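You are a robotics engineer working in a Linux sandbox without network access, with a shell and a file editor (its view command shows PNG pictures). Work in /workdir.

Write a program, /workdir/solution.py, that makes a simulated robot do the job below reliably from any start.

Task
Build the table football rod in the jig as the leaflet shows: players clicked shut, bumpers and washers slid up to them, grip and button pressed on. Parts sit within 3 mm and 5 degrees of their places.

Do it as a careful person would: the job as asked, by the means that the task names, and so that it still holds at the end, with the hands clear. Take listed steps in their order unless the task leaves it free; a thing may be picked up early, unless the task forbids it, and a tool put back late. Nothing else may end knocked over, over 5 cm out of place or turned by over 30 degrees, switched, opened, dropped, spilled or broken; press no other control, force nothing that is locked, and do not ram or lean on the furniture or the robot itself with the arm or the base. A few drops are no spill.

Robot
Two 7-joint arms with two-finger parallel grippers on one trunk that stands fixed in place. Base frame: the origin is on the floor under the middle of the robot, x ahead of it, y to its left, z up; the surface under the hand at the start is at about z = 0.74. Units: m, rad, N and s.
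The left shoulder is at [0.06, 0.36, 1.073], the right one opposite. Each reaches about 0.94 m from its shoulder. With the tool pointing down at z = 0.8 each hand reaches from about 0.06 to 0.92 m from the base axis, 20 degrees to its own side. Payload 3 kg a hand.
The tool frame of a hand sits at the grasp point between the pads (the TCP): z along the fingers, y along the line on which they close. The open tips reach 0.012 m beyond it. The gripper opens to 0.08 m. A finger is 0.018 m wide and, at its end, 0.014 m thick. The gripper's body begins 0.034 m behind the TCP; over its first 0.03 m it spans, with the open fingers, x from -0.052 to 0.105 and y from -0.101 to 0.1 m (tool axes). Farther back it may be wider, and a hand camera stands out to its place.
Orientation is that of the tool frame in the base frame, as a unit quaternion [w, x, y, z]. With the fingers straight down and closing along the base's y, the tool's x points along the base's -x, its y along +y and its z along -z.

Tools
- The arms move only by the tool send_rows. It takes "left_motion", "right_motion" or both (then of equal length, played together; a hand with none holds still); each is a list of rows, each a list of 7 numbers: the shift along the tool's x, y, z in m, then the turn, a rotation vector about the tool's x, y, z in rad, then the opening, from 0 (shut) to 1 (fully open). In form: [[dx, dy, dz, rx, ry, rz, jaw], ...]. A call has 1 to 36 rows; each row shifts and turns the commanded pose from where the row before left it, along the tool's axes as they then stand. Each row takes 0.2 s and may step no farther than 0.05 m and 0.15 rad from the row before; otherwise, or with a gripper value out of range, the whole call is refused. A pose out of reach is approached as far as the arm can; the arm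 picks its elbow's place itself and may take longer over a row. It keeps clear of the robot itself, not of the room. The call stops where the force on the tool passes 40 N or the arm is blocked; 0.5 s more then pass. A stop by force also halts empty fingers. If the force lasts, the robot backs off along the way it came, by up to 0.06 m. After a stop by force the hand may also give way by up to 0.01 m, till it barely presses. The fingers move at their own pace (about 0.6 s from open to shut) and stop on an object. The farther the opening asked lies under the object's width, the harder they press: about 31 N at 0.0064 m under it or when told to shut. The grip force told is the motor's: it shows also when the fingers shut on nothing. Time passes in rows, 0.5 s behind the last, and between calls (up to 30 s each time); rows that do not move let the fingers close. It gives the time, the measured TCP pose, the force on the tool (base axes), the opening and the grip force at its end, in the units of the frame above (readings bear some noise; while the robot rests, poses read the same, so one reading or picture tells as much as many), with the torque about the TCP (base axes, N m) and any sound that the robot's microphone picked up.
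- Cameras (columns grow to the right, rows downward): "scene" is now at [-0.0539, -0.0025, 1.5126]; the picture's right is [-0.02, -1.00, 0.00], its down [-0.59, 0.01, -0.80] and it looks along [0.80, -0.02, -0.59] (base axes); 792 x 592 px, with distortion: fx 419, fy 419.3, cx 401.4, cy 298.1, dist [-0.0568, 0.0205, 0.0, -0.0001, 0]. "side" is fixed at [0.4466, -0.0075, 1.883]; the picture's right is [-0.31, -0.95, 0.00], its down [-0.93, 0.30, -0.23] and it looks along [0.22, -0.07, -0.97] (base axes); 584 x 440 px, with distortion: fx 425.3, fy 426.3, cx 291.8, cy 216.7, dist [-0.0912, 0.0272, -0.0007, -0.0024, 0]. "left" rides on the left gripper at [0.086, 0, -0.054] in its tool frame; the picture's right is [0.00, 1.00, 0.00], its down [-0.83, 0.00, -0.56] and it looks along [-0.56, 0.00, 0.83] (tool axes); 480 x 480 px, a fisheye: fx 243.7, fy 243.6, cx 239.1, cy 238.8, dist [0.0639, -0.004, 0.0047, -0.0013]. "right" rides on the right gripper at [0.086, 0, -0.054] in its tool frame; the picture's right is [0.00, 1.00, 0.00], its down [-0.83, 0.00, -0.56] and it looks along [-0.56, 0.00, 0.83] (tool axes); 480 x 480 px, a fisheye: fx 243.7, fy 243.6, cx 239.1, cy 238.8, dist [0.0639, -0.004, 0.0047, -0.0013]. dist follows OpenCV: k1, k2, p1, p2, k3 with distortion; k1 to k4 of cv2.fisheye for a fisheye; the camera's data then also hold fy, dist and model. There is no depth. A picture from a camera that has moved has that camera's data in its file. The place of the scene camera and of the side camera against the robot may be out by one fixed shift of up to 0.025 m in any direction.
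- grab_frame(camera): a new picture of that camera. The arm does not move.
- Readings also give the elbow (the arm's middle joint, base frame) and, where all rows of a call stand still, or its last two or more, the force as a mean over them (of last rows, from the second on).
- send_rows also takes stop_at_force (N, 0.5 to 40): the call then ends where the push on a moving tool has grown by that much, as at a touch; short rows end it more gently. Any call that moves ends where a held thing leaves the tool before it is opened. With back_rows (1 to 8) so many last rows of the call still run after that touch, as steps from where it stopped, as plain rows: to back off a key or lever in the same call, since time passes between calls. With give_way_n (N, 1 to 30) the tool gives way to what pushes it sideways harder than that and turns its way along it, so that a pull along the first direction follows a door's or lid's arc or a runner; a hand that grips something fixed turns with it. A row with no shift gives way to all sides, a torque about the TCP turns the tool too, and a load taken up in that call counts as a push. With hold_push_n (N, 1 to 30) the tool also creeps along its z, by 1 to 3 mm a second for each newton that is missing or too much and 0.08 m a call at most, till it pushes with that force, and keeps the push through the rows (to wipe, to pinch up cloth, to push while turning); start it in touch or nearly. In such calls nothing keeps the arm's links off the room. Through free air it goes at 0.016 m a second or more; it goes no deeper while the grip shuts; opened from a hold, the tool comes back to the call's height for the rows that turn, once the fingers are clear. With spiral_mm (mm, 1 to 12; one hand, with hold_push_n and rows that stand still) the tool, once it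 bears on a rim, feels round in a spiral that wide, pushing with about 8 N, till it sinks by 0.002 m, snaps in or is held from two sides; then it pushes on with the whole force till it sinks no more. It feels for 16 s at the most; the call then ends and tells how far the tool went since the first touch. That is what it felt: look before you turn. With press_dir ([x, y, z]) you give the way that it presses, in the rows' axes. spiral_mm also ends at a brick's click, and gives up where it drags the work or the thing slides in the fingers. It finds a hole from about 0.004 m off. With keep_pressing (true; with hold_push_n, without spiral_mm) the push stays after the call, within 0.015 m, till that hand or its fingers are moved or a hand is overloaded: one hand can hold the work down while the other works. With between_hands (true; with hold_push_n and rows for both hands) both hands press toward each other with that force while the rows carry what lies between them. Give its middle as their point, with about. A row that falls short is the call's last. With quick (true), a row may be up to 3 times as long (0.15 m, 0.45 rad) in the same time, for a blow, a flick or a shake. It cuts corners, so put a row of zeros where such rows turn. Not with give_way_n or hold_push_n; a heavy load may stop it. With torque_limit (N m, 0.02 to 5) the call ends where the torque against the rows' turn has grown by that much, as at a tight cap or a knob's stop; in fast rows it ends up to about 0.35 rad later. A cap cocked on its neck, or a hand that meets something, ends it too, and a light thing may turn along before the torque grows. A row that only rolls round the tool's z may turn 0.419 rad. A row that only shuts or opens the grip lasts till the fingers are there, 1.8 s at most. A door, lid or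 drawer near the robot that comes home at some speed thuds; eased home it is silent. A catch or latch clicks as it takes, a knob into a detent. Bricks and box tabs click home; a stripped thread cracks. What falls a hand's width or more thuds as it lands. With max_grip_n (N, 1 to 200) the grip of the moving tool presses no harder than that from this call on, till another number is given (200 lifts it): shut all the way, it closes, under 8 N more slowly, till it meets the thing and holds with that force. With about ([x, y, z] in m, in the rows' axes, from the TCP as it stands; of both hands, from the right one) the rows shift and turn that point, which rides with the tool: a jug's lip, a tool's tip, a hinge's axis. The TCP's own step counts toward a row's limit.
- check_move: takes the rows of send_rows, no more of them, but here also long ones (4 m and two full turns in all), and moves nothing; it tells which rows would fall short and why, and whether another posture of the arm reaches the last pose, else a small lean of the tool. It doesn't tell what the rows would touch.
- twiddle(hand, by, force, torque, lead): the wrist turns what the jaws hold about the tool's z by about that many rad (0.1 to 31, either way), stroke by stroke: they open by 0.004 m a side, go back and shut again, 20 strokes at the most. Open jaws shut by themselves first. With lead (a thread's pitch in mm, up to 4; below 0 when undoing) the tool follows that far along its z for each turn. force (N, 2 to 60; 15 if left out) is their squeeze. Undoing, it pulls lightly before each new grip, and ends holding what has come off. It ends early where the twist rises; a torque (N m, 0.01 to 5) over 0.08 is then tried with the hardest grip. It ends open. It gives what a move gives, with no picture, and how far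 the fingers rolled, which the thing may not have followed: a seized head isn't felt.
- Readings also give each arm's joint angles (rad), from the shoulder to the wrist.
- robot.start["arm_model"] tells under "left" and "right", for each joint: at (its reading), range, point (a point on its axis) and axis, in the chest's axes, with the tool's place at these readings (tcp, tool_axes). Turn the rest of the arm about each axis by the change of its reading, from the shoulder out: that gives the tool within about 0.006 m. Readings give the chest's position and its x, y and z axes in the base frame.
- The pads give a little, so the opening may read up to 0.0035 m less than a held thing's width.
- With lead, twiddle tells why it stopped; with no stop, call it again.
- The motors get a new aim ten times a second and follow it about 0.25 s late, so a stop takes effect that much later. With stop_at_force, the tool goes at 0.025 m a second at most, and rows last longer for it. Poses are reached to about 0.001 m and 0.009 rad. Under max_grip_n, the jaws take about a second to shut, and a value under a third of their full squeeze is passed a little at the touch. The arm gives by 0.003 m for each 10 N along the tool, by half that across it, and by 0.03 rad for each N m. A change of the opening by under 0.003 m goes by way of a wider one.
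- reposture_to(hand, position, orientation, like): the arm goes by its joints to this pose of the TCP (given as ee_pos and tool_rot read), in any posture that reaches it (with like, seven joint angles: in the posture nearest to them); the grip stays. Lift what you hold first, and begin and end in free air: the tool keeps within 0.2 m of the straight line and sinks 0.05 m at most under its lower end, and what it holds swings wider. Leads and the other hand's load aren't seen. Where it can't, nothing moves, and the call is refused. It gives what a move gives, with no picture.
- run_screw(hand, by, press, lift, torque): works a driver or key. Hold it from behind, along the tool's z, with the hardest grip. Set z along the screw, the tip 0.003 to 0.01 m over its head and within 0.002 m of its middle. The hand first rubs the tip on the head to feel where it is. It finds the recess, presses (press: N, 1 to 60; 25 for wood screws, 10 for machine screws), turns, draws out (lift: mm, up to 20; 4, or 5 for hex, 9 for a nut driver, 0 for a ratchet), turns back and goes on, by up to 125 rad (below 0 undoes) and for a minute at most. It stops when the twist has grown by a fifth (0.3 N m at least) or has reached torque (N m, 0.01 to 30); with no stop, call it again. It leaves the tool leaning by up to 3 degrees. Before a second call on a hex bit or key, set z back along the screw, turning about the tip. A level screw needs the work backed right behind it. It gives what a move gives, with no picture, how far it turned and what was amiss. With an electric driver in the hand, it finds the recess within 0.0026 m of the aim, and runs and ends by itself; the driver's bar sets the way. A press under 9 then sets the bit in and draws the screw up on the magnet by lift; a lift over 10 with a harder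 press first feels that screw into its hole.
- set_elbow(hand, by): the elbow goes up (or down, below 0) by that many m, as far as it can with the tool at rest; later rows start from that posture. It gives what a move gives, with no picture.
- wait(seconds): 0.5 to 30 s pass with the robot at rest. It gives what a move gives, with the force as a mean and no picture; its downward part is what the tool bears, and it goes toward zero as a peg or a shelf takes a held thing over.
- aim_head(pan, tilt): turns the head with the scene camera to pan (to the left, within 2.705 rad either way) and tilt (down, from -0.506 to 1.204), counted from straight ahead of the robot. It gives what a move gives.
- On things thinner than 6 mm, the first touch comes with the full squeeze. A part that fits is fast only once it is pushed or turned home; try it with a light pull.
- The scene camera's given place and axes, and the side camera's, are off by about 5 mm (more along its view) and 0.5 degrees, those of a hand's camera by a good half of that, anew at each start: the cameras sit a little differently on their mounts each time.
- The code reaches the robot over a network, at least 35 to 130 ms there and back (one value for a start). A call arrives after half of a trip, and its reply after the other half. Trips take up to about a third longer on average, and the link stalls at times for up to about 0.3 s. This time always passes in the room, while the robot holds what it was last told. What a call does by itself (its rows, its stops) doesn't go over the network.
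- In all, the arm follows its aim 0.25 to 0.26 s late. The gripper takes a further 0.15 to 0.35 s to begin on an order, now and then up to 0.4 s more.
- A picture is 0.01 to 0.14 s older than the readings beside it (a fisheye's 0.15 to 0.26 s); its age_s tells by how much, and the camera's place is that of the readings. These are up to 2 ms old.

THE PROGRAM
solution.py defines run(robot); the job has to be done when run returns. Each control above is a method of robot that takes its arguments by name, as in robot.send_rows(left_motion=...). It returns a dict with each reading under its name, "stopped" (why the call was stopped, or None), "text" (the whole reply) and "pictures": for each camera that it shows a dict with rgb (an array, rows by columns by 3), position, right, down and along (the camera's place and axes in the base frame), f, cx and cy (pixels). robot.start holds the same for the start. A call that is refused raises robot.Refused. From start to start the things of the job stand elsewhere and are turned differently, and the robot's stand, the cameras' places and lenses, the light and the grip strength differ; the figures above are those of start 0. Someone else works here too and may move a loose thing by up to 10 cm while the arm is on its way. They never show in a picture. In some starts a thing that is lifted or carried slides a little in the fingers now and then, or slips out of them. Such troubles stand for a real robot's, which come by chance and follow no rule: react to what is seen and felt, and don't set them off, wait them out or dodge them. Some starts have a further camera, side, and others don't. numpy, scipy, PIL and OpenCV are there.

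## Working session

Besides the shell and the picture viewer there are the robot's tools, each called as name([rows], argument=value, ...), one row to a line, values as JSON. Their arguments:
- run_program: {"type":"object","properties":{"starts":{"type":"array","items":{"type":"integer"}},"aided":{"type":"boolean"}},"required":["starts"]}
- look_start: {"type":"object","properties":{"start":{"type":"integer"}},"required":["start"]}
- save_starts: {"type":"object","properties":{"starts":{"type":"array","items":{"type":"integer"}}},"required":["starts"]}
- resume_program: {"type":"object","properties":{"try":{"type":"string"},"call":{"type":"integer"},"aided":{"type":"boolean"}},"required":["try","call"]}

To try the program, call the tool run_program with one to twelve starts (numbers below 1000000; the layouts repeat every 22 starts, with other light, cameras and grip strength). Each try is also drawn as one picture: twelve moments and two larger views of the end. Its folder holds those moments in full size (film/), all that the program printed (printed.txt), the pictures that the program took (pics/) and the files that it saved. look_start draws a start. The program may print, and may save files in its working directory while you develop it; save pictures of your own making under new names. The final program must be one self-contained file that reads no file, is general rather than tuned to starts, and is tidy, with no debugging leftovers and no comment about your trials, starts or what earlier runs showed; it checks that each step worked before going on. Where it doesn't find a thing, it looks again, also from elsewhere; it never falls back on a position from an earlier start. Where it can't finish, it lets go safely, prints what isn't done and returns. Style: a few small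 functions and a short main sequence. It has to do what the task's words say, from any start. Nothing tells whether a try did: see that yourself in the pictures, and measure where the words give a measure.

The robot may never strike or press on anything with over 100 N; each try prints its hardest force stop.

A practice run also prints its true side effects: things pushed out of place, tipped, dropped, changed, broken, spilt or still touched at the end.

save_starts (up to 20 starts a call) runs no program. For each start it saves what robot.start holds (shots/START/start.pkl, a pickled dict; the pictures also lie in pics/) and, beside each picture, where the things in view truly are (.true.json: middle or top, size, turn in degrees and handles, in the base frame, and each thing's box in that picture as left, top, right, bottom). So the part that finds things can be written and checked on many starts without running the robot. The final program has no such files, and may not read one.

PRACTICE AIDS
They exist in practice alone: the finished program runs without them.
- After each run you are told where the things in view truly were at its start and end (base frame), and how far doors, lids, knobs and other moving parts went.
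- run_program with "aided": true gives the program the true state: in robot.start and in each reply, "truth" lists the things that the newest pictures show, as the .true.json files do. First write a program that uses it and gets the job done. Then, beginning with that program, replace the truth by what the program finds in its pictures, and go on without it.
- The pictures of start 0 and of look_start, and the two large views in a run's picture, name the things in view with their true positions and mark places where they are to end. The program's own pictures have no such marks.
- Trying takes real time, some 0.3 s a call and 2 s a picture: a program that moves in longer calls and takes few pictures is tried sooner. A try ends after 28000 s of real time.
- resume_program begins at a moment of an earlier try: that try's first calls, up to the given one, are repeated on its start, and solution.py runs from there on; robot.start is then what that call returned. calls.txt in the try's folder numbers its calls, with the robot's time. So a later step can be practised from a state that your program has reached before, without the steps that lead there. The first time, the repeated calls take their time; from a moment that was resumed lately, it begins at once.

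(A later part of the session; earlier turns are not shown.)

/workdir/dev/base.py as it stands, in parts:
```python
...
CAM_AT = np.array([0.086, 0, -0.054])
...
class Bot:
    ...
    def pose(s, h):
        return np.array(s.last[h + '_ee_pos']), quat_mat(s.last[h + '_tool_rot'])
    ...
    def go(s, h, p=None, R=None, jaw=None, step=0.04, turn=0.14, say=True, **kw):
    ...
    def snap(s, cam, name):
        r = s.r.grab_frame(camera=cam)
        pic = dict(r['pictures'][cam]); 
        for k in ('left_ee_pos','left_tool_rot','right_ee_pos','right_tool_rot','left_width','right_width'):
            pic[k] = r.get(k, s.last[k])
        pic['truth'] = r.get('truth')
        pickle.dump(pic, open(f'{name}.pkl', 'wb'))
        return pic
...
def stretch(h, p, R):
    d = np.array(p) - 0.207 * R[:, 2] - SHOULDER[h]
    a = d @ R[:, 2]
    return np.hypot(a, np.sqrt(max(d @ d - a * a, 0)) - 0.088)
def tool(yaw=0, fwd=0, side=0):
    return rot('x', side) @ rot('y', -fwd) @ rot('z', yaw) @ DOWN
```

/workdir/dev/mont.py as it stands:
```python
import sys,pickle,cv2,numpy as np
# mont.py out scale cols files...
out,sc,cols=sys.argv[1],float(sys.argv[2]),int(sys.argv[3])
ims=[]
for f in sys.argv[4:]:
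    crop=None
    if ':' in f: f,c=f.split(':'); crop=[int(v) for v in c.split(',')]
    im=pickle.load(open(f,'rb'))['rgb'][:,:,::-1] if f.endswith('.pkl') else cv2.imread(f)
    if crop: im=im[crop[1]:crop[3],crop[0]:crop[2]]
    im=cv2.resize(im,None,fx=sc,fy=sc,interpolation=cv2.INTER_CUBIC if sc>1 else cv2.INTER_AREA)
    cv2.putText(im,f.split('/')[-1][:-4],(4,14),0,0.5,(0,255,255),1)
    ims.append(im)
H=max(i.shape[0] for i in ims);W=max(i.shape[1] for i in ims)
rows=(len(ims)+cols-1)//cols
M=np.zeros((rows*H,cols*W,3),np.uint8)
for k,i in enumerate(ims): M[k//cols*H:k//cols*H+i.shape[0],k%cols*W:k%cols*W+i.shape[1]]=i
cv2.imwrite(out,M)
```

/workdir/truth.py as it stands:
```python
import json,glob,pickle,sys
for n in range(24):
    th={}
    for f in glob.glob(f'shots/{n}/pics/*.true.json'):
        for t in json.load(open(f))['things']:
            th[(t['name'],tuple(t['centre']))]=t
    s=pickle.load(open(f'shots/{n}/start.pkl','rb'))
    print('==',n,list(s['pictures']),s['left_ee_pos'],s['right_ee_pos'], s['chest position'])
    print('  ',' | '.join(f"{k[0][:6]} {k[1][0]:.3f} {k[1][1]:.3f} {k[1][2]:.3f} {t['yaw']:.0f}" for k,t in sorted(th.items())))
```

View /tmp/a.png

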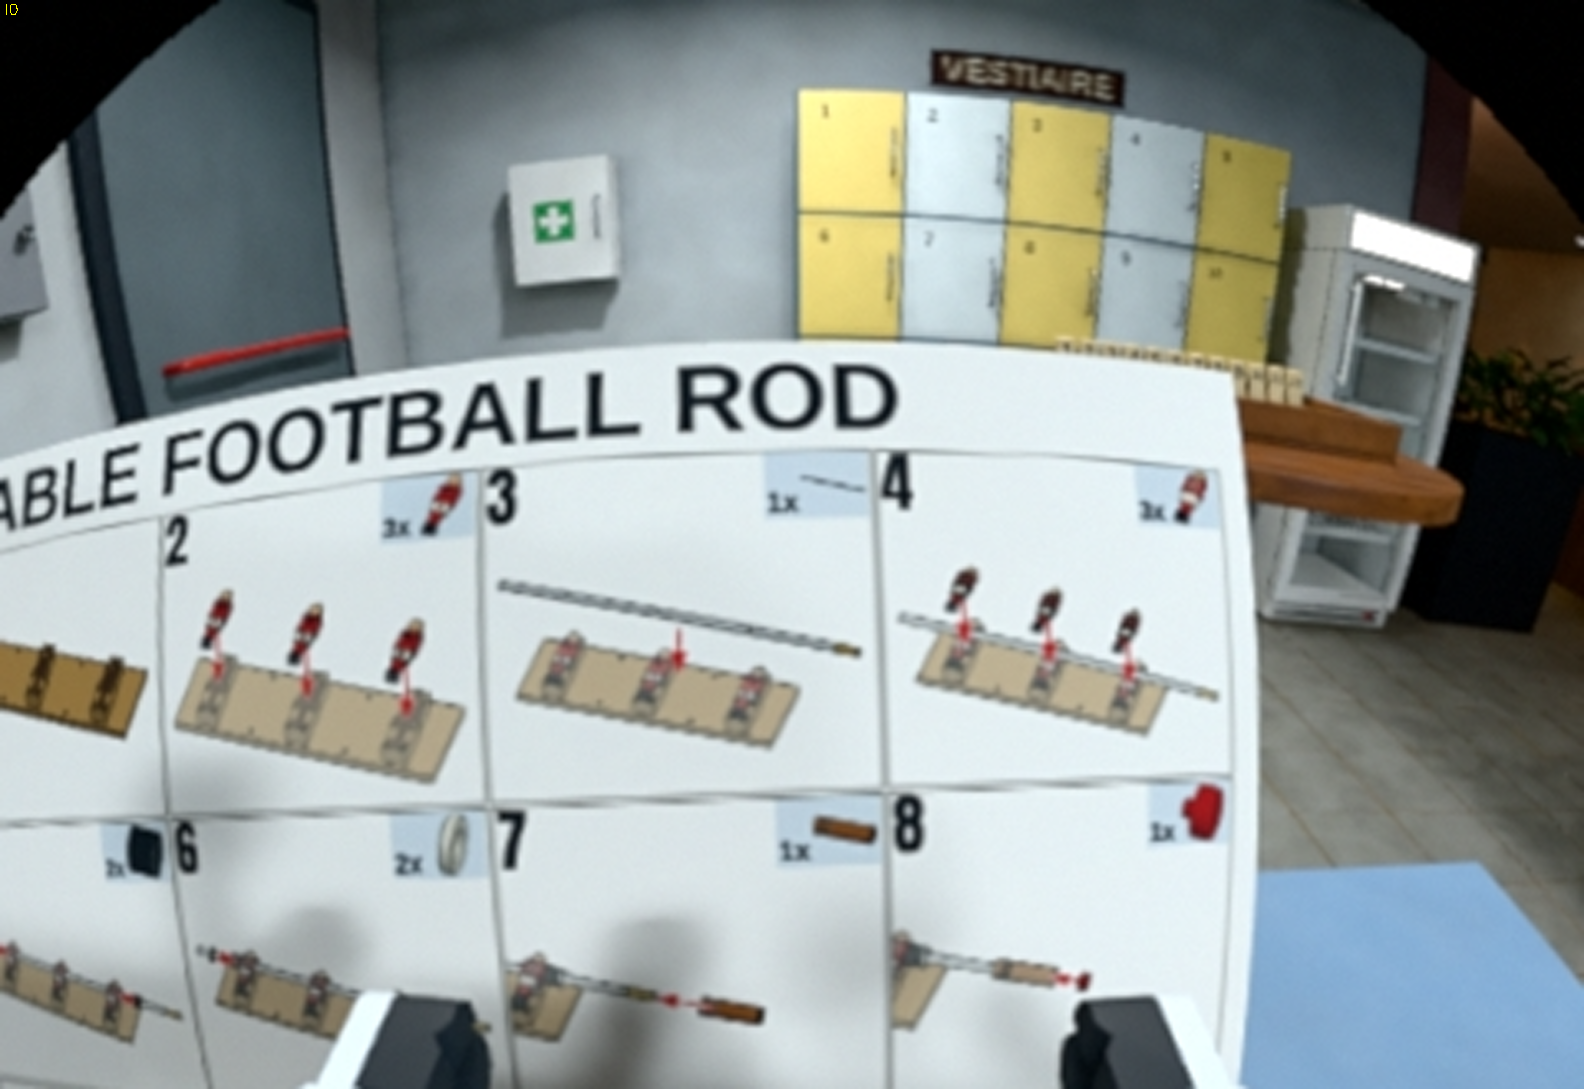

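View /tmp/b.png

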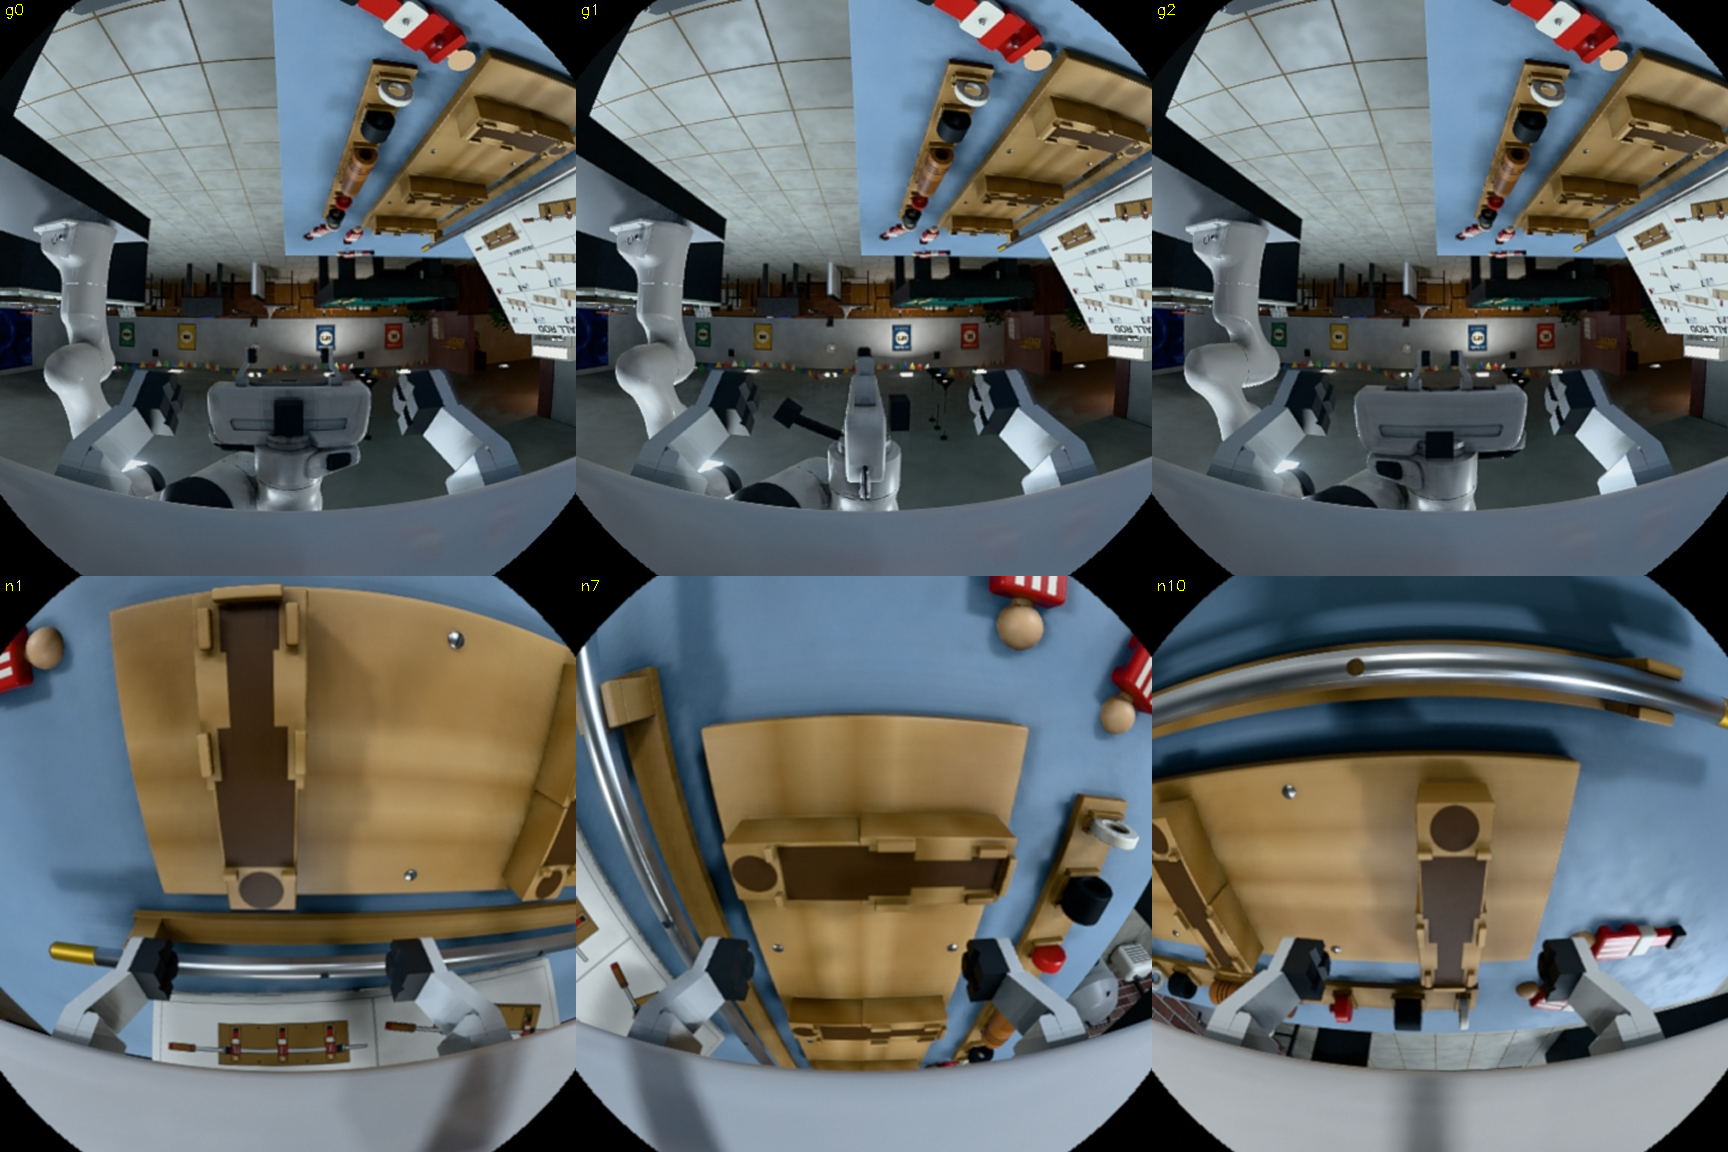

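```bash
cd /workdir/dev; R=../runs/005_start0; cat > geo.py <<'E'
import numpy as np,cv2,pickle
from scipy.spatial.transform import Rotation as Rot
np.set_printoptions(precision=4, suppress=True, linewidth=160)
def load(f): return pickle.load(open(f,'rb'))
def axes(pic):
    M=np.array([pic['right'],pic['down'],pic['along']]).T
    u,_,v=np.linalg.svd(M); return u@v
def project(pic,P):
    q=(np.asarray(P,float)-pic['position'])@axes(pic)
    k=pic['dist']
    if pic['model']=='fisheye':
        r=np.hypot(q[...,0],q[...,1])+1e-12; t=np.arctan2(r,q[...,2]); t2=t*t
        s=t*(1+t2*(k[0]+t2*(k[1]+t2*(k[2]+t2*k[3]))))/r
        x,y=q[...,0]*s,q[...,1]*s
    else:
        x,y=q[...,0]/q[...,2],q[...,1]/q[...,2]; r2=x*x+y*y; s=1+r2*(k[0]+r2*(k[1]+r2*k[4]))
        x,y=x*s+2*k[2]*x*y+k[3]*(r2+2*x*x),y*s+k[2]*(r2+2*y*y)+2*k[3]*x*y
    return np.stack([pic['f']*x+pic['cx'],pic['fy']*y+pic['cy']],-1)
def ray(pic,uv):
    uv=np.asarray(uv,float); x=(uv[...,0]-pic['cx'])/pic['f']; y=(uv[...,1]-pic['cy'])/pic['fy']; k=pic['dist']
    d=np.hypot(x,y)+1e-12; t=d.copy()
    for _ in range(20):
        t2=t*t; t=d/(1+t2*(k[0]+t2*(k[1]+t2*(k[2]+t2*k[3]))))
    return np.stack([x/d*np.sin(t),y/d*np.sin(t),np.cos(t)],-1)@axes(pic).T
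def ortho(pic,o,u,v,ur,vr,res,grid=0.01):
    # picture of the plane o+a*u+b*v, a to the right, b upward
    a=np.arange(ur[0],ur[1],res); b=np.arange(vr[1],vr[0],-res)
    P=np.array(o)+a[None,:,None]*np.array(u,float)+b[:,None,None]*np.array(v,float)
    m=project(pic,P).astype(np.float32)
    im=cv2.remap(pic['rgb'][:,:,::-1],m[...,0],m[...,1],cv2.INTER_CUBIC).copy()
    if grid:
        for g in np.arange(np.ceil(ur[0]/grid),ur[1]/grid)*grid:
            x=int(round((g-ur[0])/res)); im[::6,x:x+1]=(0,255,0); cv2.putText(im,f'{g*1000:.0f}',(x+1,10),0,0.35,(0,255,255),1)
        for g in np.arange(np.ceil(vr[0]/grid),vr[1]/grid)*grid:
            y=int(round((vr[1]-g)/res)); im[y:y+1,::6]=(0,255,0); cv2.putText(im,f'{g*1000:.0f}',(0,y-1),0,0.35,(0,255,255),1)
    return im
def qm(q): return Rot.from_quat([q[1],q[2],q[3],q[0]]).as_matrix()
E
python3 - <<'E'
from geo import *
R='../runs/005_start0/'
out=[]
for n,ax in ('g1',0),('g0',1):
    p=load(R+n+'.pkl'); M=qm(p['right_tool_rot'])
    im=ortho(p,p['right_ee_pos'],M[:,ax],-M[:,2],(-0.12,0.13),(-0.02,0.13),0.0003)
    out.append((255*(im/255)**0.6).astype(np.uint8))
p=load(R+'l2.pkl'); 
cv2.imwrite('/tmp/a.png',np.vstack(out))
E
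python3 mont.py /tmp/b.png 3.3 1 /tmp/l2.png:0,150,480,400
```

```text
(no output)
```

View /tmp/a.png

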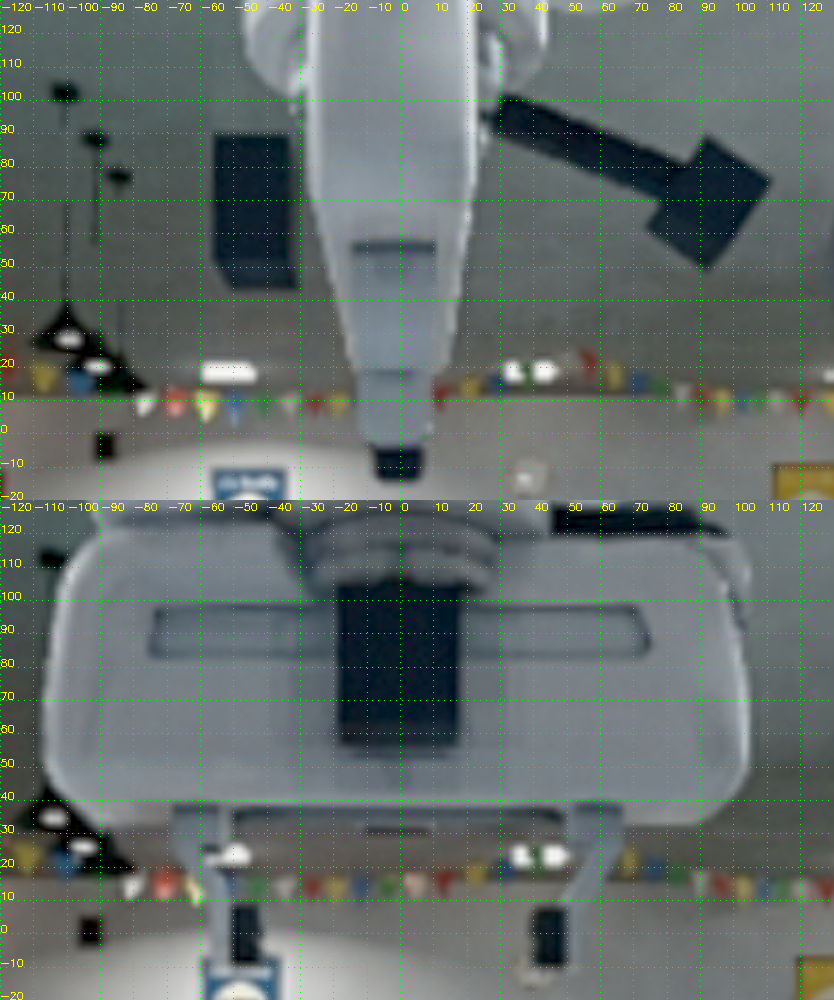

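View /tmp/b.png

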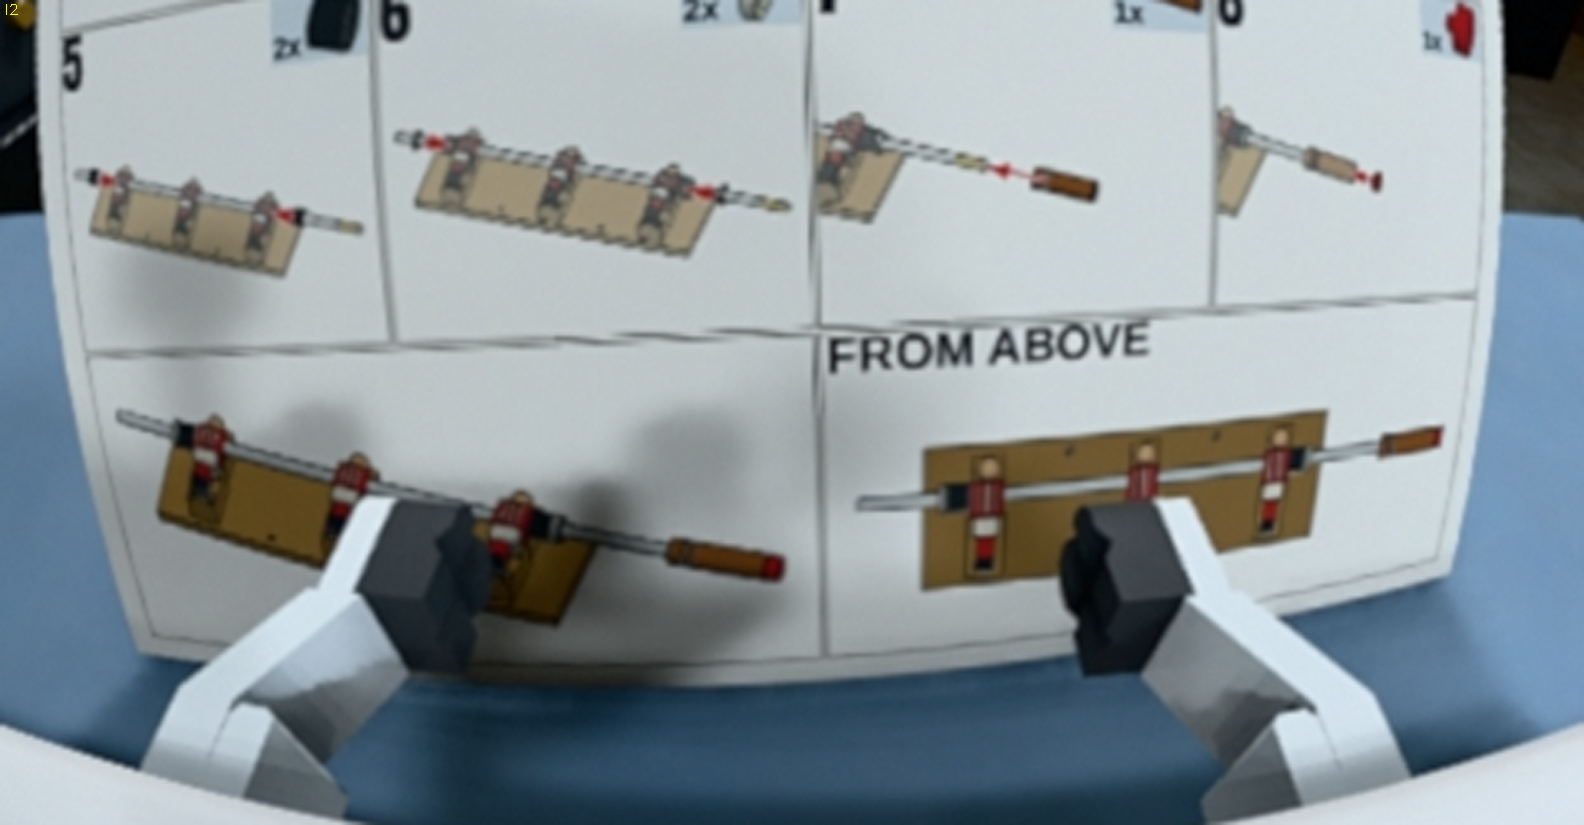

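```bash
cd /workdir/dev; python3 - <<'E'
from geo import *
R='../runs/005_start0/'
for n in ['n%d'%i for i in range(15)]+['l0','l1']:
    p=load(R+n+'.pkl'); M=qm(p['right_tool_rot'])
    A=M.T@axes(p)
    print(n,1000*M.T@(p['position']-p['right_ee_pos']), np.degrees(Rot.from_matrix(A@np.array([[0,1,0],[-.8268,0,-.5625],[-.5625,0,.8268]])).as_rotvec()).round(3),p['age_s'])
for s in range(8):
    S=load(f'../shots/{s}/start.pkl')
    for h in 'left','right':
        p=S['pictures'][h];M=qm(S[h+'_tool_rot']);A=M.T@axes(p)
        print(s,h,1000*M.T@(p['position']-S[h+'_ee_pos']), np.degrees(Rot.from_matrix(A@np.array([[0,1,0],[-.8268,0,-.5625],[-.5625,0,.8268]])).as_rotvec()).round(3),p['f'],p['cx'],p['cy'],p['dist'],p['rgb'].shape)
E
```

```text
n0 [ 86.9117   1.1    -52.7528] [ 0.007 -0.053 -0.111] 0.183
n1 [ 87.0913   0.9743 -53.5743] [-0.006 -0.046  0.025] 0.199
n2 [ 87.3867   0.6873 -53.248 ] [ 0.131 -0.006  0.024] 0.187
n3 [ 87.5243   1.2384 -52.7819] [-0.107 -0.055 -0.104] 0.186
n4 [ 87.4814   0.8849 -54.0403] [ 0.065 -0.033 -0.012] 0.18
n5 [ 87.0873   0.3873 -53.3507] [-0.049  0.019 -0.037] 0.182
n6 [ 87.1494   0.4737 -53.2748] [ 0.032 -0.001 -0.006] 0.179
n7 [ 85.1272   0.8833 -53.6219] [ 0.021  0.094 -0.003] 0.188
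n8 [ 85.5256   1.3401 -53.3254] [ 0.065  0.063 -0.013] 0.199
n9 [ 85.4936   0.0117 -54.4672] [-0.     0.04   0.067] 0.179
n10 [ 85.6872  -0.3076 -53.6465] [0.024 0.061 0.064] 0.189
n11 [ 85.4325   0.9919 -53.7204] [-0.022  0.012  0.143] 0.2
n12 [ 85.6064  -0.8682 -54.181 ] [-0.041  0.179 -0.112] 0.197
n13 [ 85.2012  -1.1397 -53.4899] [ 0.063 -0.03  -0.113] 0.186
n14 [ 85.0223  -0.0055 -54.2722] [-0.107  0.133  0.005] 0.194
l0 [ 85.7001  -0.1109 -54.6998] [-0.134 -0.054 -0.058] 0.2
l1 [ 85.7427  -0.8315 -55.2496] [0.209 0.071 0.078] 0.197
0 left [ 86.1   1.  -54.5] [ 0.005 -0.021 -0.087] 243.7 239.1 238.8 [ 0.0639 -0.004   0.0047 -0.0013] (480, 480, 3)
0 right [ 86.9   0.4 -53.4] [-0.007 -0.    -0.09 ] 243.7 239.1 238.8 [ 0.0639 -0.004   0.0047 -0.0013] (480, 480, 3)
1 left [ 86.8  -1.2 -54.5] [-0.005  0.016 -0.023] 243.7 239.1 238.8 [ 0.0639 -0.004   0.0047 -0.0013] (480, 480, 3)
1 right [ 85.4  -0.6 -53.5] [-0.018  0.013 -0.015] 243.7 239.1 238.8 [ 0.0639 -0.004   0.0047 -0.0013] (480, 480, 3)
2 left [ 86.8   0.1 -54.3] [ 0.018  0.037 -0.035] 243.7 239.1 238.8 [ 0.0639 -0.004   0.0047 -0.0013] (480, 480, 3)
2 right [ 86.5  -0.9 -53.5] [ 0.019  0.049 -0.033] 243.7 239.1 238.8 [ 0.0639 -0.004   0.0047 -0.0013] (480, 480, 3)
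3 left [ 86.   -0.6 -54.3] [ 0.024  0.173 -0.089] 243.7 239.1 238.8 [ 0.0639 -0.004   0.0047 -0.0013] (480, 480, 3)
3 right [ 85.3   0.  -53.7] [ 0.024  0.156 -0.087] 243.7 239.1 238.8 [ 0.0639 -0.004   0.0047 -0.0013] (480, 480, 3)
4 left [ 86.7  -0.5 -54.3] [-0.029  0.029 -0.047] 243.7 239.1 238.8 [ 0.0639 -0.004   0.0047 -0.0013] (480, 480, 3)
4 right [ 85.6  -0.7 -53.5] [-0.039  0.033 -0.027] 243.7 239.1 238.8 [ 0.0639 -0.004   0.0047 -0.0013] (480, 480, 3)
5 left [ 85.5   0.6 -54.2] [-0.034 -0.03  -0.026] 243.7 239.1 238.8 [ 0.0639 -0.004   0.0047 -0.0013] (480, 480, 3)
5 right [ 86.4   0.9 -53.4] [-0.04  -0.041 -0.015] 243.7 239.1 238.8 [ 0.0639 -0.004   0.0047 -0.0013] (480, 480, 3)
6 left [ 86.5   0.7 -54.3] [-0.03   0.029 -0.078] 243.7 239.1 238.8 [ 0.0639 -0.004   0.0047 -0.0013] (480, 480, 3)
6 right [ 87.   -0.1 -53.5] [-0.015  0.029 -0.042] 243.7 239.1 238.8 [ 0.0639 -0.004   0.0047 -0.0013] (480, 480, 3)
7 left [ 85.4   0.6 -54.2] [ 0.072 -0.054 -0.041] 243.7 239.1 238.8 [ 0.0639 -0.004   0.0047 -0.0013] (480, 480, 3)
7 right [ 86.6   0.7 -53.6] [ 0.082 -0.025 -0.045] 243.7 239.1 238.8 [ 0.0639 -0.004   0.0047 -0.0013] (480, 480, 3)
```

```bash
cd /workdir/dev; cat > ba.py <<'E'
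from geo import *
from scipy.optimize import least_squares
import itertools,sys
def mount(pic,m):
    q=dict(pic); A=axes(pic); B=A@Rot.from_rotvec(m[3:6]).as_matrix()
    q['position']=pic['position']+A@m[:3]; q['right'],q['down'],q['along']=B.T
    return q
def tri(pics,uvs):
    A=np.zeros((3,3));b=np.zeros(3)
    for p,uv in zip(pics,uvs):
        d=ray(p,uv);M=np.eye(3)-np.outer(d,d);A+=M;b+=M@p['position']
    return np.linalg.solve(A,b)
if __name__=='__main__':
    R='../runs/005_start0/'
    pics=[load(R+'n%d.pkl'%i) for i in range(15)]
    sift=cv2.SIFT_create(contrastThreshold=0.01)
    res=0.0004; F=[]
    for p in pics:
        im=ortho(p,(0,0,0.765),(1,0,0),(0,1,0),(0.55,1.0),(-0.55,0.05),res,0)
        k,d=sift.detectAndCompute(cv2.cvtColor(im,cv2.COLOR_BGR2GRAY),None)
        P=np.array([[0.55+a.pt[0]*res-res*.25,0.05-a.pt[1]*res+res*.25,0.765] for a in k]); uv=project(p,P)
        ok=(uv[:,1]<395)&(uv[:,1]>5)&(np.hypot(*(uv-240).T)<235)&~((uv[:,1]>290)&((abs(uv[:,0]-240)>70)))&(np.array([a.size for a in k])<10)
        F.append((P[ok],uv[ok],d[ok]))
    M=[]
    for i,j in itertools.combinations(range(15),2):
        for a,b in cv2.BFMatcher().knnMatch(F[i][2],F[j][2],k=2):
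            if a.distance<0.7*b.distance and np.linalg.norm(F[i][0][a.queryIdx]-F[j][0][a.trainIdx])<0.03:
                M.append((i,j,*F[i][1][a.queryIdx],*F[j][1][a.trainIdx]))
    M=np.array(M);print(len(M))
    I,J=M[:,0].astype(int),M[:,1].astype(int)
    def resid(ps):
        d1=np.zeros((len(M),3));d2=d1.copy();c1=d1.copy();c2=d1.copy()
        for k,p in enumerate(ps):
            d1[I==k]=ray(p,M[I==k,2:4]);c1[I==k]=p['position'];d2[J==k]=ray(p,M[J==k,4:6]);c2[J==k]=p['position']
        n=np.cross(d1,d2);n/=np.linalg.norm(n,axis=1)[:,None]
        return ((c2-c1)*n).sum(1)*1000
    def alt(p):
        q=dict(p);q['position']=np.array(p['right_ee_pos'])+qm(p['right_tool_rot'])@np.array([0.086,0,-0.054]);return q
    for name,ps in ('given',pics),('tcp',[alt(p) for p in pics]):
        s=least_squares(lambda m:resid([mount(p,m) for p in ps]),np.zeros(6),loss='cauchy',f_scale=0.3,x_scale=1e-3)
        print(name,s.x*1000,np.median(abs(s.fun)),np.median(abs(resid(ps))))
        if name=='given': np.save('m0.npy',s.x)
        def f(x):
            return np.r_[resid([mount(p,x[:6]+x[6+6*k:12+6*k]) for k,p in enumerate(ps)]),x[6:]*300]
        s=least_squares(f,np.r_[s.x,np.zeros(90)],loss='cauchy',f_scale=0.3,x_scale=1e-3)
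        print(s.x[:6]*1000,np.median(abs(s.fun[:len(M)])),'per view sd',(s.x[6:].reshape(-1,6)*1000).std(0))
E
python3 ba.py
```

```text
422
given [ 2.7194  2.5053 -0.2496  4.2598 -3.2066  7.3953] 0.882984960862355 1.6129228598431258
[ 2.4777  5.2581 -1.1733  7.0222 -0.573   1.4715] 0.15381419053589446 per view sd [0.9705 0.65   0.8846 0.9791 0.3342 1.1962]
tcp [ 2.0948  2.5696 -1.8122 -0.0132  0.6971  2.3744] 0.6966943453802044 1.2796748796806052
[ 2.4488  4.2404 -1.0501  6.0249  0.8268  1.4183] 0.15257786629920347 per view sd [0.8618 0.5131 0.6448 1.0772 0.2537 1.3189]
```

```bash
cd /workdir/dev; cat > e3.py <<'E'
def run(robot):
    b = Bot(robot); h='right'
    def show(tag, p, R):
        p1, R1 = b.pose(h)
        print(tag, 1000*(p1-p), np.degrees(Rot.from_matrix(R1@R.T).as_rotvec()).round(2), b.last['time_s'])
    def cam(h, c, R, name):
        p = np.array(c) - R @ CAM_AT
        b.go(h, p, R, say=False); show(name, p, R)
        b.last = robot.wait(seconds=0.6); show('  wait', p, R)
        pic = b.snap(h, name)
        print('  cam', 1000*(pic['position']-c), 1000*(np.array(pic['right_ee_pos'])-p))
        return p
    b.go('left', [0.5, 0.35, 1.05], say=False)
    for i,(c,R) in enumerate([([0.70,-0.29,0.89],tool(0,0)),([0.75,-0.29,0.885],tool(0,0)),([0.74,-0.36,0.885],tool(0,0)),([0.72,-0.22,0.885],tool(0,0)),
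        ([0.78,-0.29,0.86],tool(0,20)),([0.72,-0.13,0.89],tool(0,0)),([0.80,-0.40,0.87],tool(0,15)),
        ([0.79,-0.38,0.885],tool(90,0)), ([0.84,-0.38,0.885],tool(90,10)),
        ([0.90,-0.29,0.92],tool(150,0)),([0.90,-0.29,0.89],tool(180,0)),([0.86,-0.29,0.89],tool(180,0)),([0.93,-0.29,0.92],tool(180,15)),([0.88,-0.13,0.93],tool(180,10)),([0.94,-0.42,0.92],tool(180,15))]):
        p = cam('right', c, R, f'n{i}')
    b.go(h,[0.75,-0.3,0.9],tool(90,0),say=False)
    p=np.array([0.75,-0.2,0.85]);R=tool(0,0)
    b.go(h,p,R,say=False); show('go',p,R)
    for k in range(3):
        b.last=robot.send_rows(right_motion=[[0,0,0,0,0,0,1]]*2); show('zero',p,R)
    for k in range(4):
        b.go(h,p,R,say=False); show('corr',p,R)
    for k in range(8):
        b.last=robot.send_rows(right_motion=[[0,0.0003,0,0,0,0,1]]); show('+0.3y',p,R)
    for k in range(8):
        b.last=robot.send_rows(right_motion=[[0,-0.0003,0,0,0,0,1]]); show('-0.3y',p,R)
E
cat base.py e3.py > ../solution.py
```

```text
(no output)
```

run_program(starts=[0], aided=true)

```text
start 0: the program ran to its end; ended at 73 s after 71 calls; force stops 0; side effects: none; picture: runs/006_start0/film.png
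truly, at the start (base frame, m): steel rod middle [0.905, -0.13, 0.777], turned 90.0 degrees; pegged player shell middle [0.641, 0.116, 0.749], turned -115.0 degrees; pegged player shell middle [0.776, 0.279, 0.749], turned 8.0 degrees; pegged player shell middle [0.672, 0.287, 0.749], turned 170.0 degrees; rubber bumper middle [0.639, 0.005, 0.763], turned 0.0 degrees; nylon washer middle [0.641, 0.056, 0.763], turned -180.0 degrees; rubber bumper middle [0.639, -0.265, 0.763], turned 0.0 degrees; nylon washer middle [0.642, -0.316, 0.763], turned -180.0 degrees; striped player shell middle [0.714, -0.464, 0.746], turned -2.0 degrees; striped player shell middle [0.624, -0.427, 0.746], turned -24.0 degrees; striped player shell middle [0.766, -0.668, 0.746], turned 107.0 degrees; wooden grip middle [0.641, -0.1, 0.762], turned 180.0 degrees; end button middle [0.641, -0.199, 0.761], turned 134.0 degrees
truly, at the end (base frame, m): steel rod middle [0.905, -0.13, 0.777], turned 90.0 degrees; pegged player shell middle [0.641, 0.116, 0.749], turned -115.0 degrees; pegged player shell middle [0.776, 0.279, 0.749], turned 8.0 degrees; pegged player shell middle [0.672, 0.287, 0.749], turned 170.0 degrees; rubber bumper middle [0.639, 0.005, 0.763], turned 0.0 degrees; nylon washer middle [0.641, 0.056, 0.763], turned -180.0 degrees; rubber bumper middle [0.639, -0.265, 0.763], turned 0.0 degrees; nylon washer middle [0.642, -0.316, 0.763], turned -180.0 degrees; striped player shell middle [0.714, -0.464, 0.746], turned -2.0 degrees; striped player shell middle [0.624, -0.427, 0.746], turned -24.0 degrees; striped player shell middle [0.766, -0.668, 0.746], turned 107.0 degrees; wooden grip middle [0.641, -0.1, 0.762], turned 180.0 degrees; end button middle [0.641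, -0.199, 0.761], turned 134.0 degrees; leaflet middle [1.084, -0.203, 0.873], turned -86.0 degrees; floor fan vanes middle [0.45, 0.764, 0.99], turned to 0.0 degrees (shut 0.0, open 180.0)
truly, parts that move: floor fan vanes turns from 0 (shut) to 180 (open) degrees: 0 at the start, 0 to 0 on the way, 0 at the end
0.34] 18.4
  cam [ 0.1  2.6 -1.1] [ 1.5  1.6 -0.3]
n6 [0.5542 0.1    0.5016] [-0.26  0.18  0.2 ] 20.8
  wait [0.3542 0.     0.4016] [-0.26  0.18  0.2 ] 22.0
  cam [-0.8  0.7  0. ] [0.3542 0.     0.4016]
n7 [0.3 0.8 0.9] [ 0.24 -0.41  0.16] 25.2
  wait [0.3 0.8 0.7] [ 0.32 -0.32  0.16] 26.4
  cam [-0.6  0.9 -0.4] [0.3 0.8 0.7]
n8 [-1.177  -0.2    -0.1204] [-0.33  0.1   0.05] 27.6
  wait [-0.977   0.2    -0.1204] [-0.25  0.02  0.06] 28.8
  cam [-2.   1.  -0.6] [-0.977   0.2    -0.1204]
n9 [ 1.1782 -0.4    -0.1   ] [ 0.06  0.22 -0.02] 31.1
  wait [ 1.2782 -0.5    -0.4   ] [ 0.09  0.33 -0.27] 32.3
  cam [ 0.6 -0.3 -1.5] [ 1.2782 -0.5    -0.4   ]
n10 [-0.6  0.2 -0.2] [-0.11 -0.34  0.34] 33.8
  wait [-0.6  0.2 -0.3] [-0.23 -0.23  0.11] 35.0
  cam [-1.3  1.3 -0.5] [-0.6  0.2 -0.3]
n11 [ 1.   1.  -1.1] [ 0.23 -0.    0.23] 36.7
  wait [ 1.1  0.9 -1. ] [ 0.23 -0.    0.23] 38.0
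  cam [ 0.6  1.8 -1.6] [ 1.1  0.9 -1. ]
n12 [-0.8066  0.1     0.7184] [ 0.03  0.18 -0.23] 39.4
  wait [ 0.0934 -0.3     0.8184] [ 0.03 -0.06 -0.23] 40.5
  cam [-0.8  0.2  0.6] [ 0.0934 -0.3     0.8184]
n13 [-0.0835 -0.9     0.4134] [ 0.01  0.13 -0.11] 42.2
  wait [-0.1835 -0.3    -0.0866] [0.11 0.13 0.01] 43.4
  cam [-0.7  0.4 -0.6] [-0.1835 -0.3    -0.0866]
n14 [ 0.1934 -0.5     0.9184] [-0.03  0.05  0.23] 45.9
  wait [ 0.2934 -0.2     0.9184] [-0.14 -0.06  0.21] 47.2
  cam [-0.4  0.5  0.4] [ 0.2934 -0.2     0.9184]
go [ 0.  -1.2  0.5] [ 0.   -0.11 -0.11] 54.2
zero [-0.1 -1.1  0.5] [ 0.   -0.11 -0.11] 55.2
zero [-0.1 -1.1  0.5] [ 0.    0.   -0.11] 56.2
zero [-0.1 -1.1  0.5] [ 0.    0.   -0.11] 57.1
corr [-0.1 -1.1  0.5] [ 0.    0.   -0.11] 57.9
corr [0.  1.  0.4] [0. 0. 0.] 58.7
corr [-0.2 -0.6  0.3] [ 0.   -0.11 -0.11] 59.5
corr [-0.1 -0.7 -0.8] [ 0.   -0.11  0.46] 60.3
+0.3y [-0.3  0.6 -0.8] [0.   0.   0.46] 61.1
+0.3y [-0.3  0.5 -0.9] [0.   0.   0.46] 61.9
+0.3y [-0.2  0.5 -0.8] [0.   0.   0.46] 62.7
+0.3y [-0.2  1.5 -0.8] [0.   0.   0.46] 63.5
+0.3y [-0.1  1.4 -0.8] [0.   0.   0.46] 64.3
+0.3y [-0.1  1.4 -0.8] [ 0.   -0.11  0.46] 65.0
+0.3y [-0.1  1.4 -0.8] [0.   0.   0.46] 65.8
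+0.3y [-0.1  2.6 -0.7] [0.   0.   0.46] 66.6
-0.3y [-0.1  2.5 -0.8] [0.   0.   0.46] 67.4
-0.3y [ 0.1  1.3 -1. ] [ 0.   -0.11  0.46] 68.2
-0.3y [ 0.1  1.4 -0.9] [ 0.   -0.11  0.46] 69.0
-0.3y [ 0.   1.4 -1. ] [0.   0.   0.46] 69.8
-0.3y [ 0.   1.4 -1. ] [0.   0.   0.46] 70.6
-0.3y [-0.2  0.3 -1. ] [ 0.   -0.11  0.46] 71.3
-0.3y [-0.2  0.4 -0.9] [ 0.   -0.11  0.46] 72.1
-0.3y [-0.2  0.4 -1. ] [0.   0.   0.46] 72.9
```

```bash
cd /workdir/dev; head -45 ../runs/006_start0/printed.txt | head -24; sed -i 's/005_start0/006_start0/' ba.py; python3 ba.py
```

```text
n0 [-0.6  0.1  0.3] [0.   0.23 0.  ] 4.6
  wait [-0.5  0.4  0.2] [0.   0.   0.11] 5.8
  cam [-1.6  0.9 -0.4] [-0.5  0.4  0.2]
n1 [ 0.2 -0.1  0.1] [0.   0.11 0.11] 6.8
  wait [ 0.2 -0.2  0.1] [0.   0.   0.11] 8.0
  cam [-0.7  0.2 -0.5] [ 0.2 -0.2  0.1]
n2 [-1.  -1.   0.6] [ 0.11  0.   -0.34] 9.1
  wait [-0.6 -1.6 -0.5] [-0.11  0.11 -0.46] 10.3
  cam [-1.5 -0.3 -0.5] [-0.6 -1.6 -0.5]
n3 [ 0.2 -0.5  0.5] [-0.11  0.11  0.  ] 11.8
  wait [-0.6 -0.3 -0.1] [0.11 0.11 0.11] 13.0
  cam [-1.4  0.2 -0.4] [-0.6 -0.3 -0.1]
n4 [-0.3827 -0.7     0.7297] [-0.02 -0.04  0.11] 14.4
  wait [-0.3827 -0.4     0.7297] [-0.02 -0.04  0.11] 15.6
  cam [-1.4  0.1  0.3] [-0.3827 -0.4     0.7297]
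n5 [1.2 1.3 0.7] [ 0.   -0.34 -0.46] 17.3
  wait [ 1.5  1.6 -0.3] [ 0.11 -0.23 -0.34] 18.4
  cam [ 0.1  2.6 -1.1] [ 1.5  1.6 -0.3]
n6 [0.5542 0.1    0.5016] [-0.26  0.18  0.2 ] 20.8
  wait [0.3542 0.     0.4016] [-0.26  0.18  0.2 ] 22.0
  cam [-0.8  0.7  0. ] [0.3542 0.     0.4016]
n7 [0.3 0.8 0.9] [ 0.24 -0.41  0.16] 25.2
  wait [0.3 0.8 0.7] [ 0.32 -0.32  0.16] 26.4
  cam [-0.6  0.9 -0.4] [0.3 0.8 0.7]
477
given [ 2.4446  1.7111  0.1408  0.6226 -0.4451  3.2314] 0.25973482908158513 1.0998248292443424
[ 2.5604  2.5972 -0.0569  2.397  -0.6428  1.4853] 0.19677084261021963 per view sd [0.5572 0.2745 0.7222 0.192  0.1712 0.2959]
tcp [ 2.4459  1.1613 -0.1027 -1.6728 -0.4865  3.5882] 0.2861257349489918 1.0158649603069234
[ 2.5293  2.7219 -0.5289  2.4707 -0.5601  1.5784] 0.19701027525163145 per view sd [0.5395 0.2893 0.7211 0.1949 0.1687 0.2905]
```

```bash
cd /workdir/dev
python3 - <<'E'
from ba import *
R='../runs/006_start0/'
m=np.array([2.5,2.2,0,1.5,-0.5,2.5])*1e-3
P=[mount(load(R+'n%d.pkl'%i),m) for i in range(15)]
# height sweep on head disc
for name,xr,yr in ('head',(0.825,0.865),(-0.315,-0.265)),('leg',(0.74,0.78),(-0.305,-0.275)):
  sc=[]
  zs=np.arange(0.76,0.80,0.0005)
  for z in zs:
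    I=[cv2.cvtColor(ortho(P[i],(0,0,z),(1,0,0),(0,1,0),xr,yr,0.0003,0),cv2.COLOR_BGR2GRAY).astype(float).ravel() for i in (1,2,3,7,8,9,10,11)]
    sc.append(np.corrcoef(I).mean())
  print(name,zs[np.argmax(sc)],max(sc))
z=0.784
cv2.imwrite('/tmp/a.png',np.vstack([ortho(P[i],(0,0,z),(1,0,0),(0,1,0),(0.715,0.875),(-0.322,-0.258),0.00014,0.01) for i in (1,10,7)]))
E
```

```text
head 0.7799999999999978 0.6047725851261778
leg 0.7804999999999978 0.8842976116083023
```

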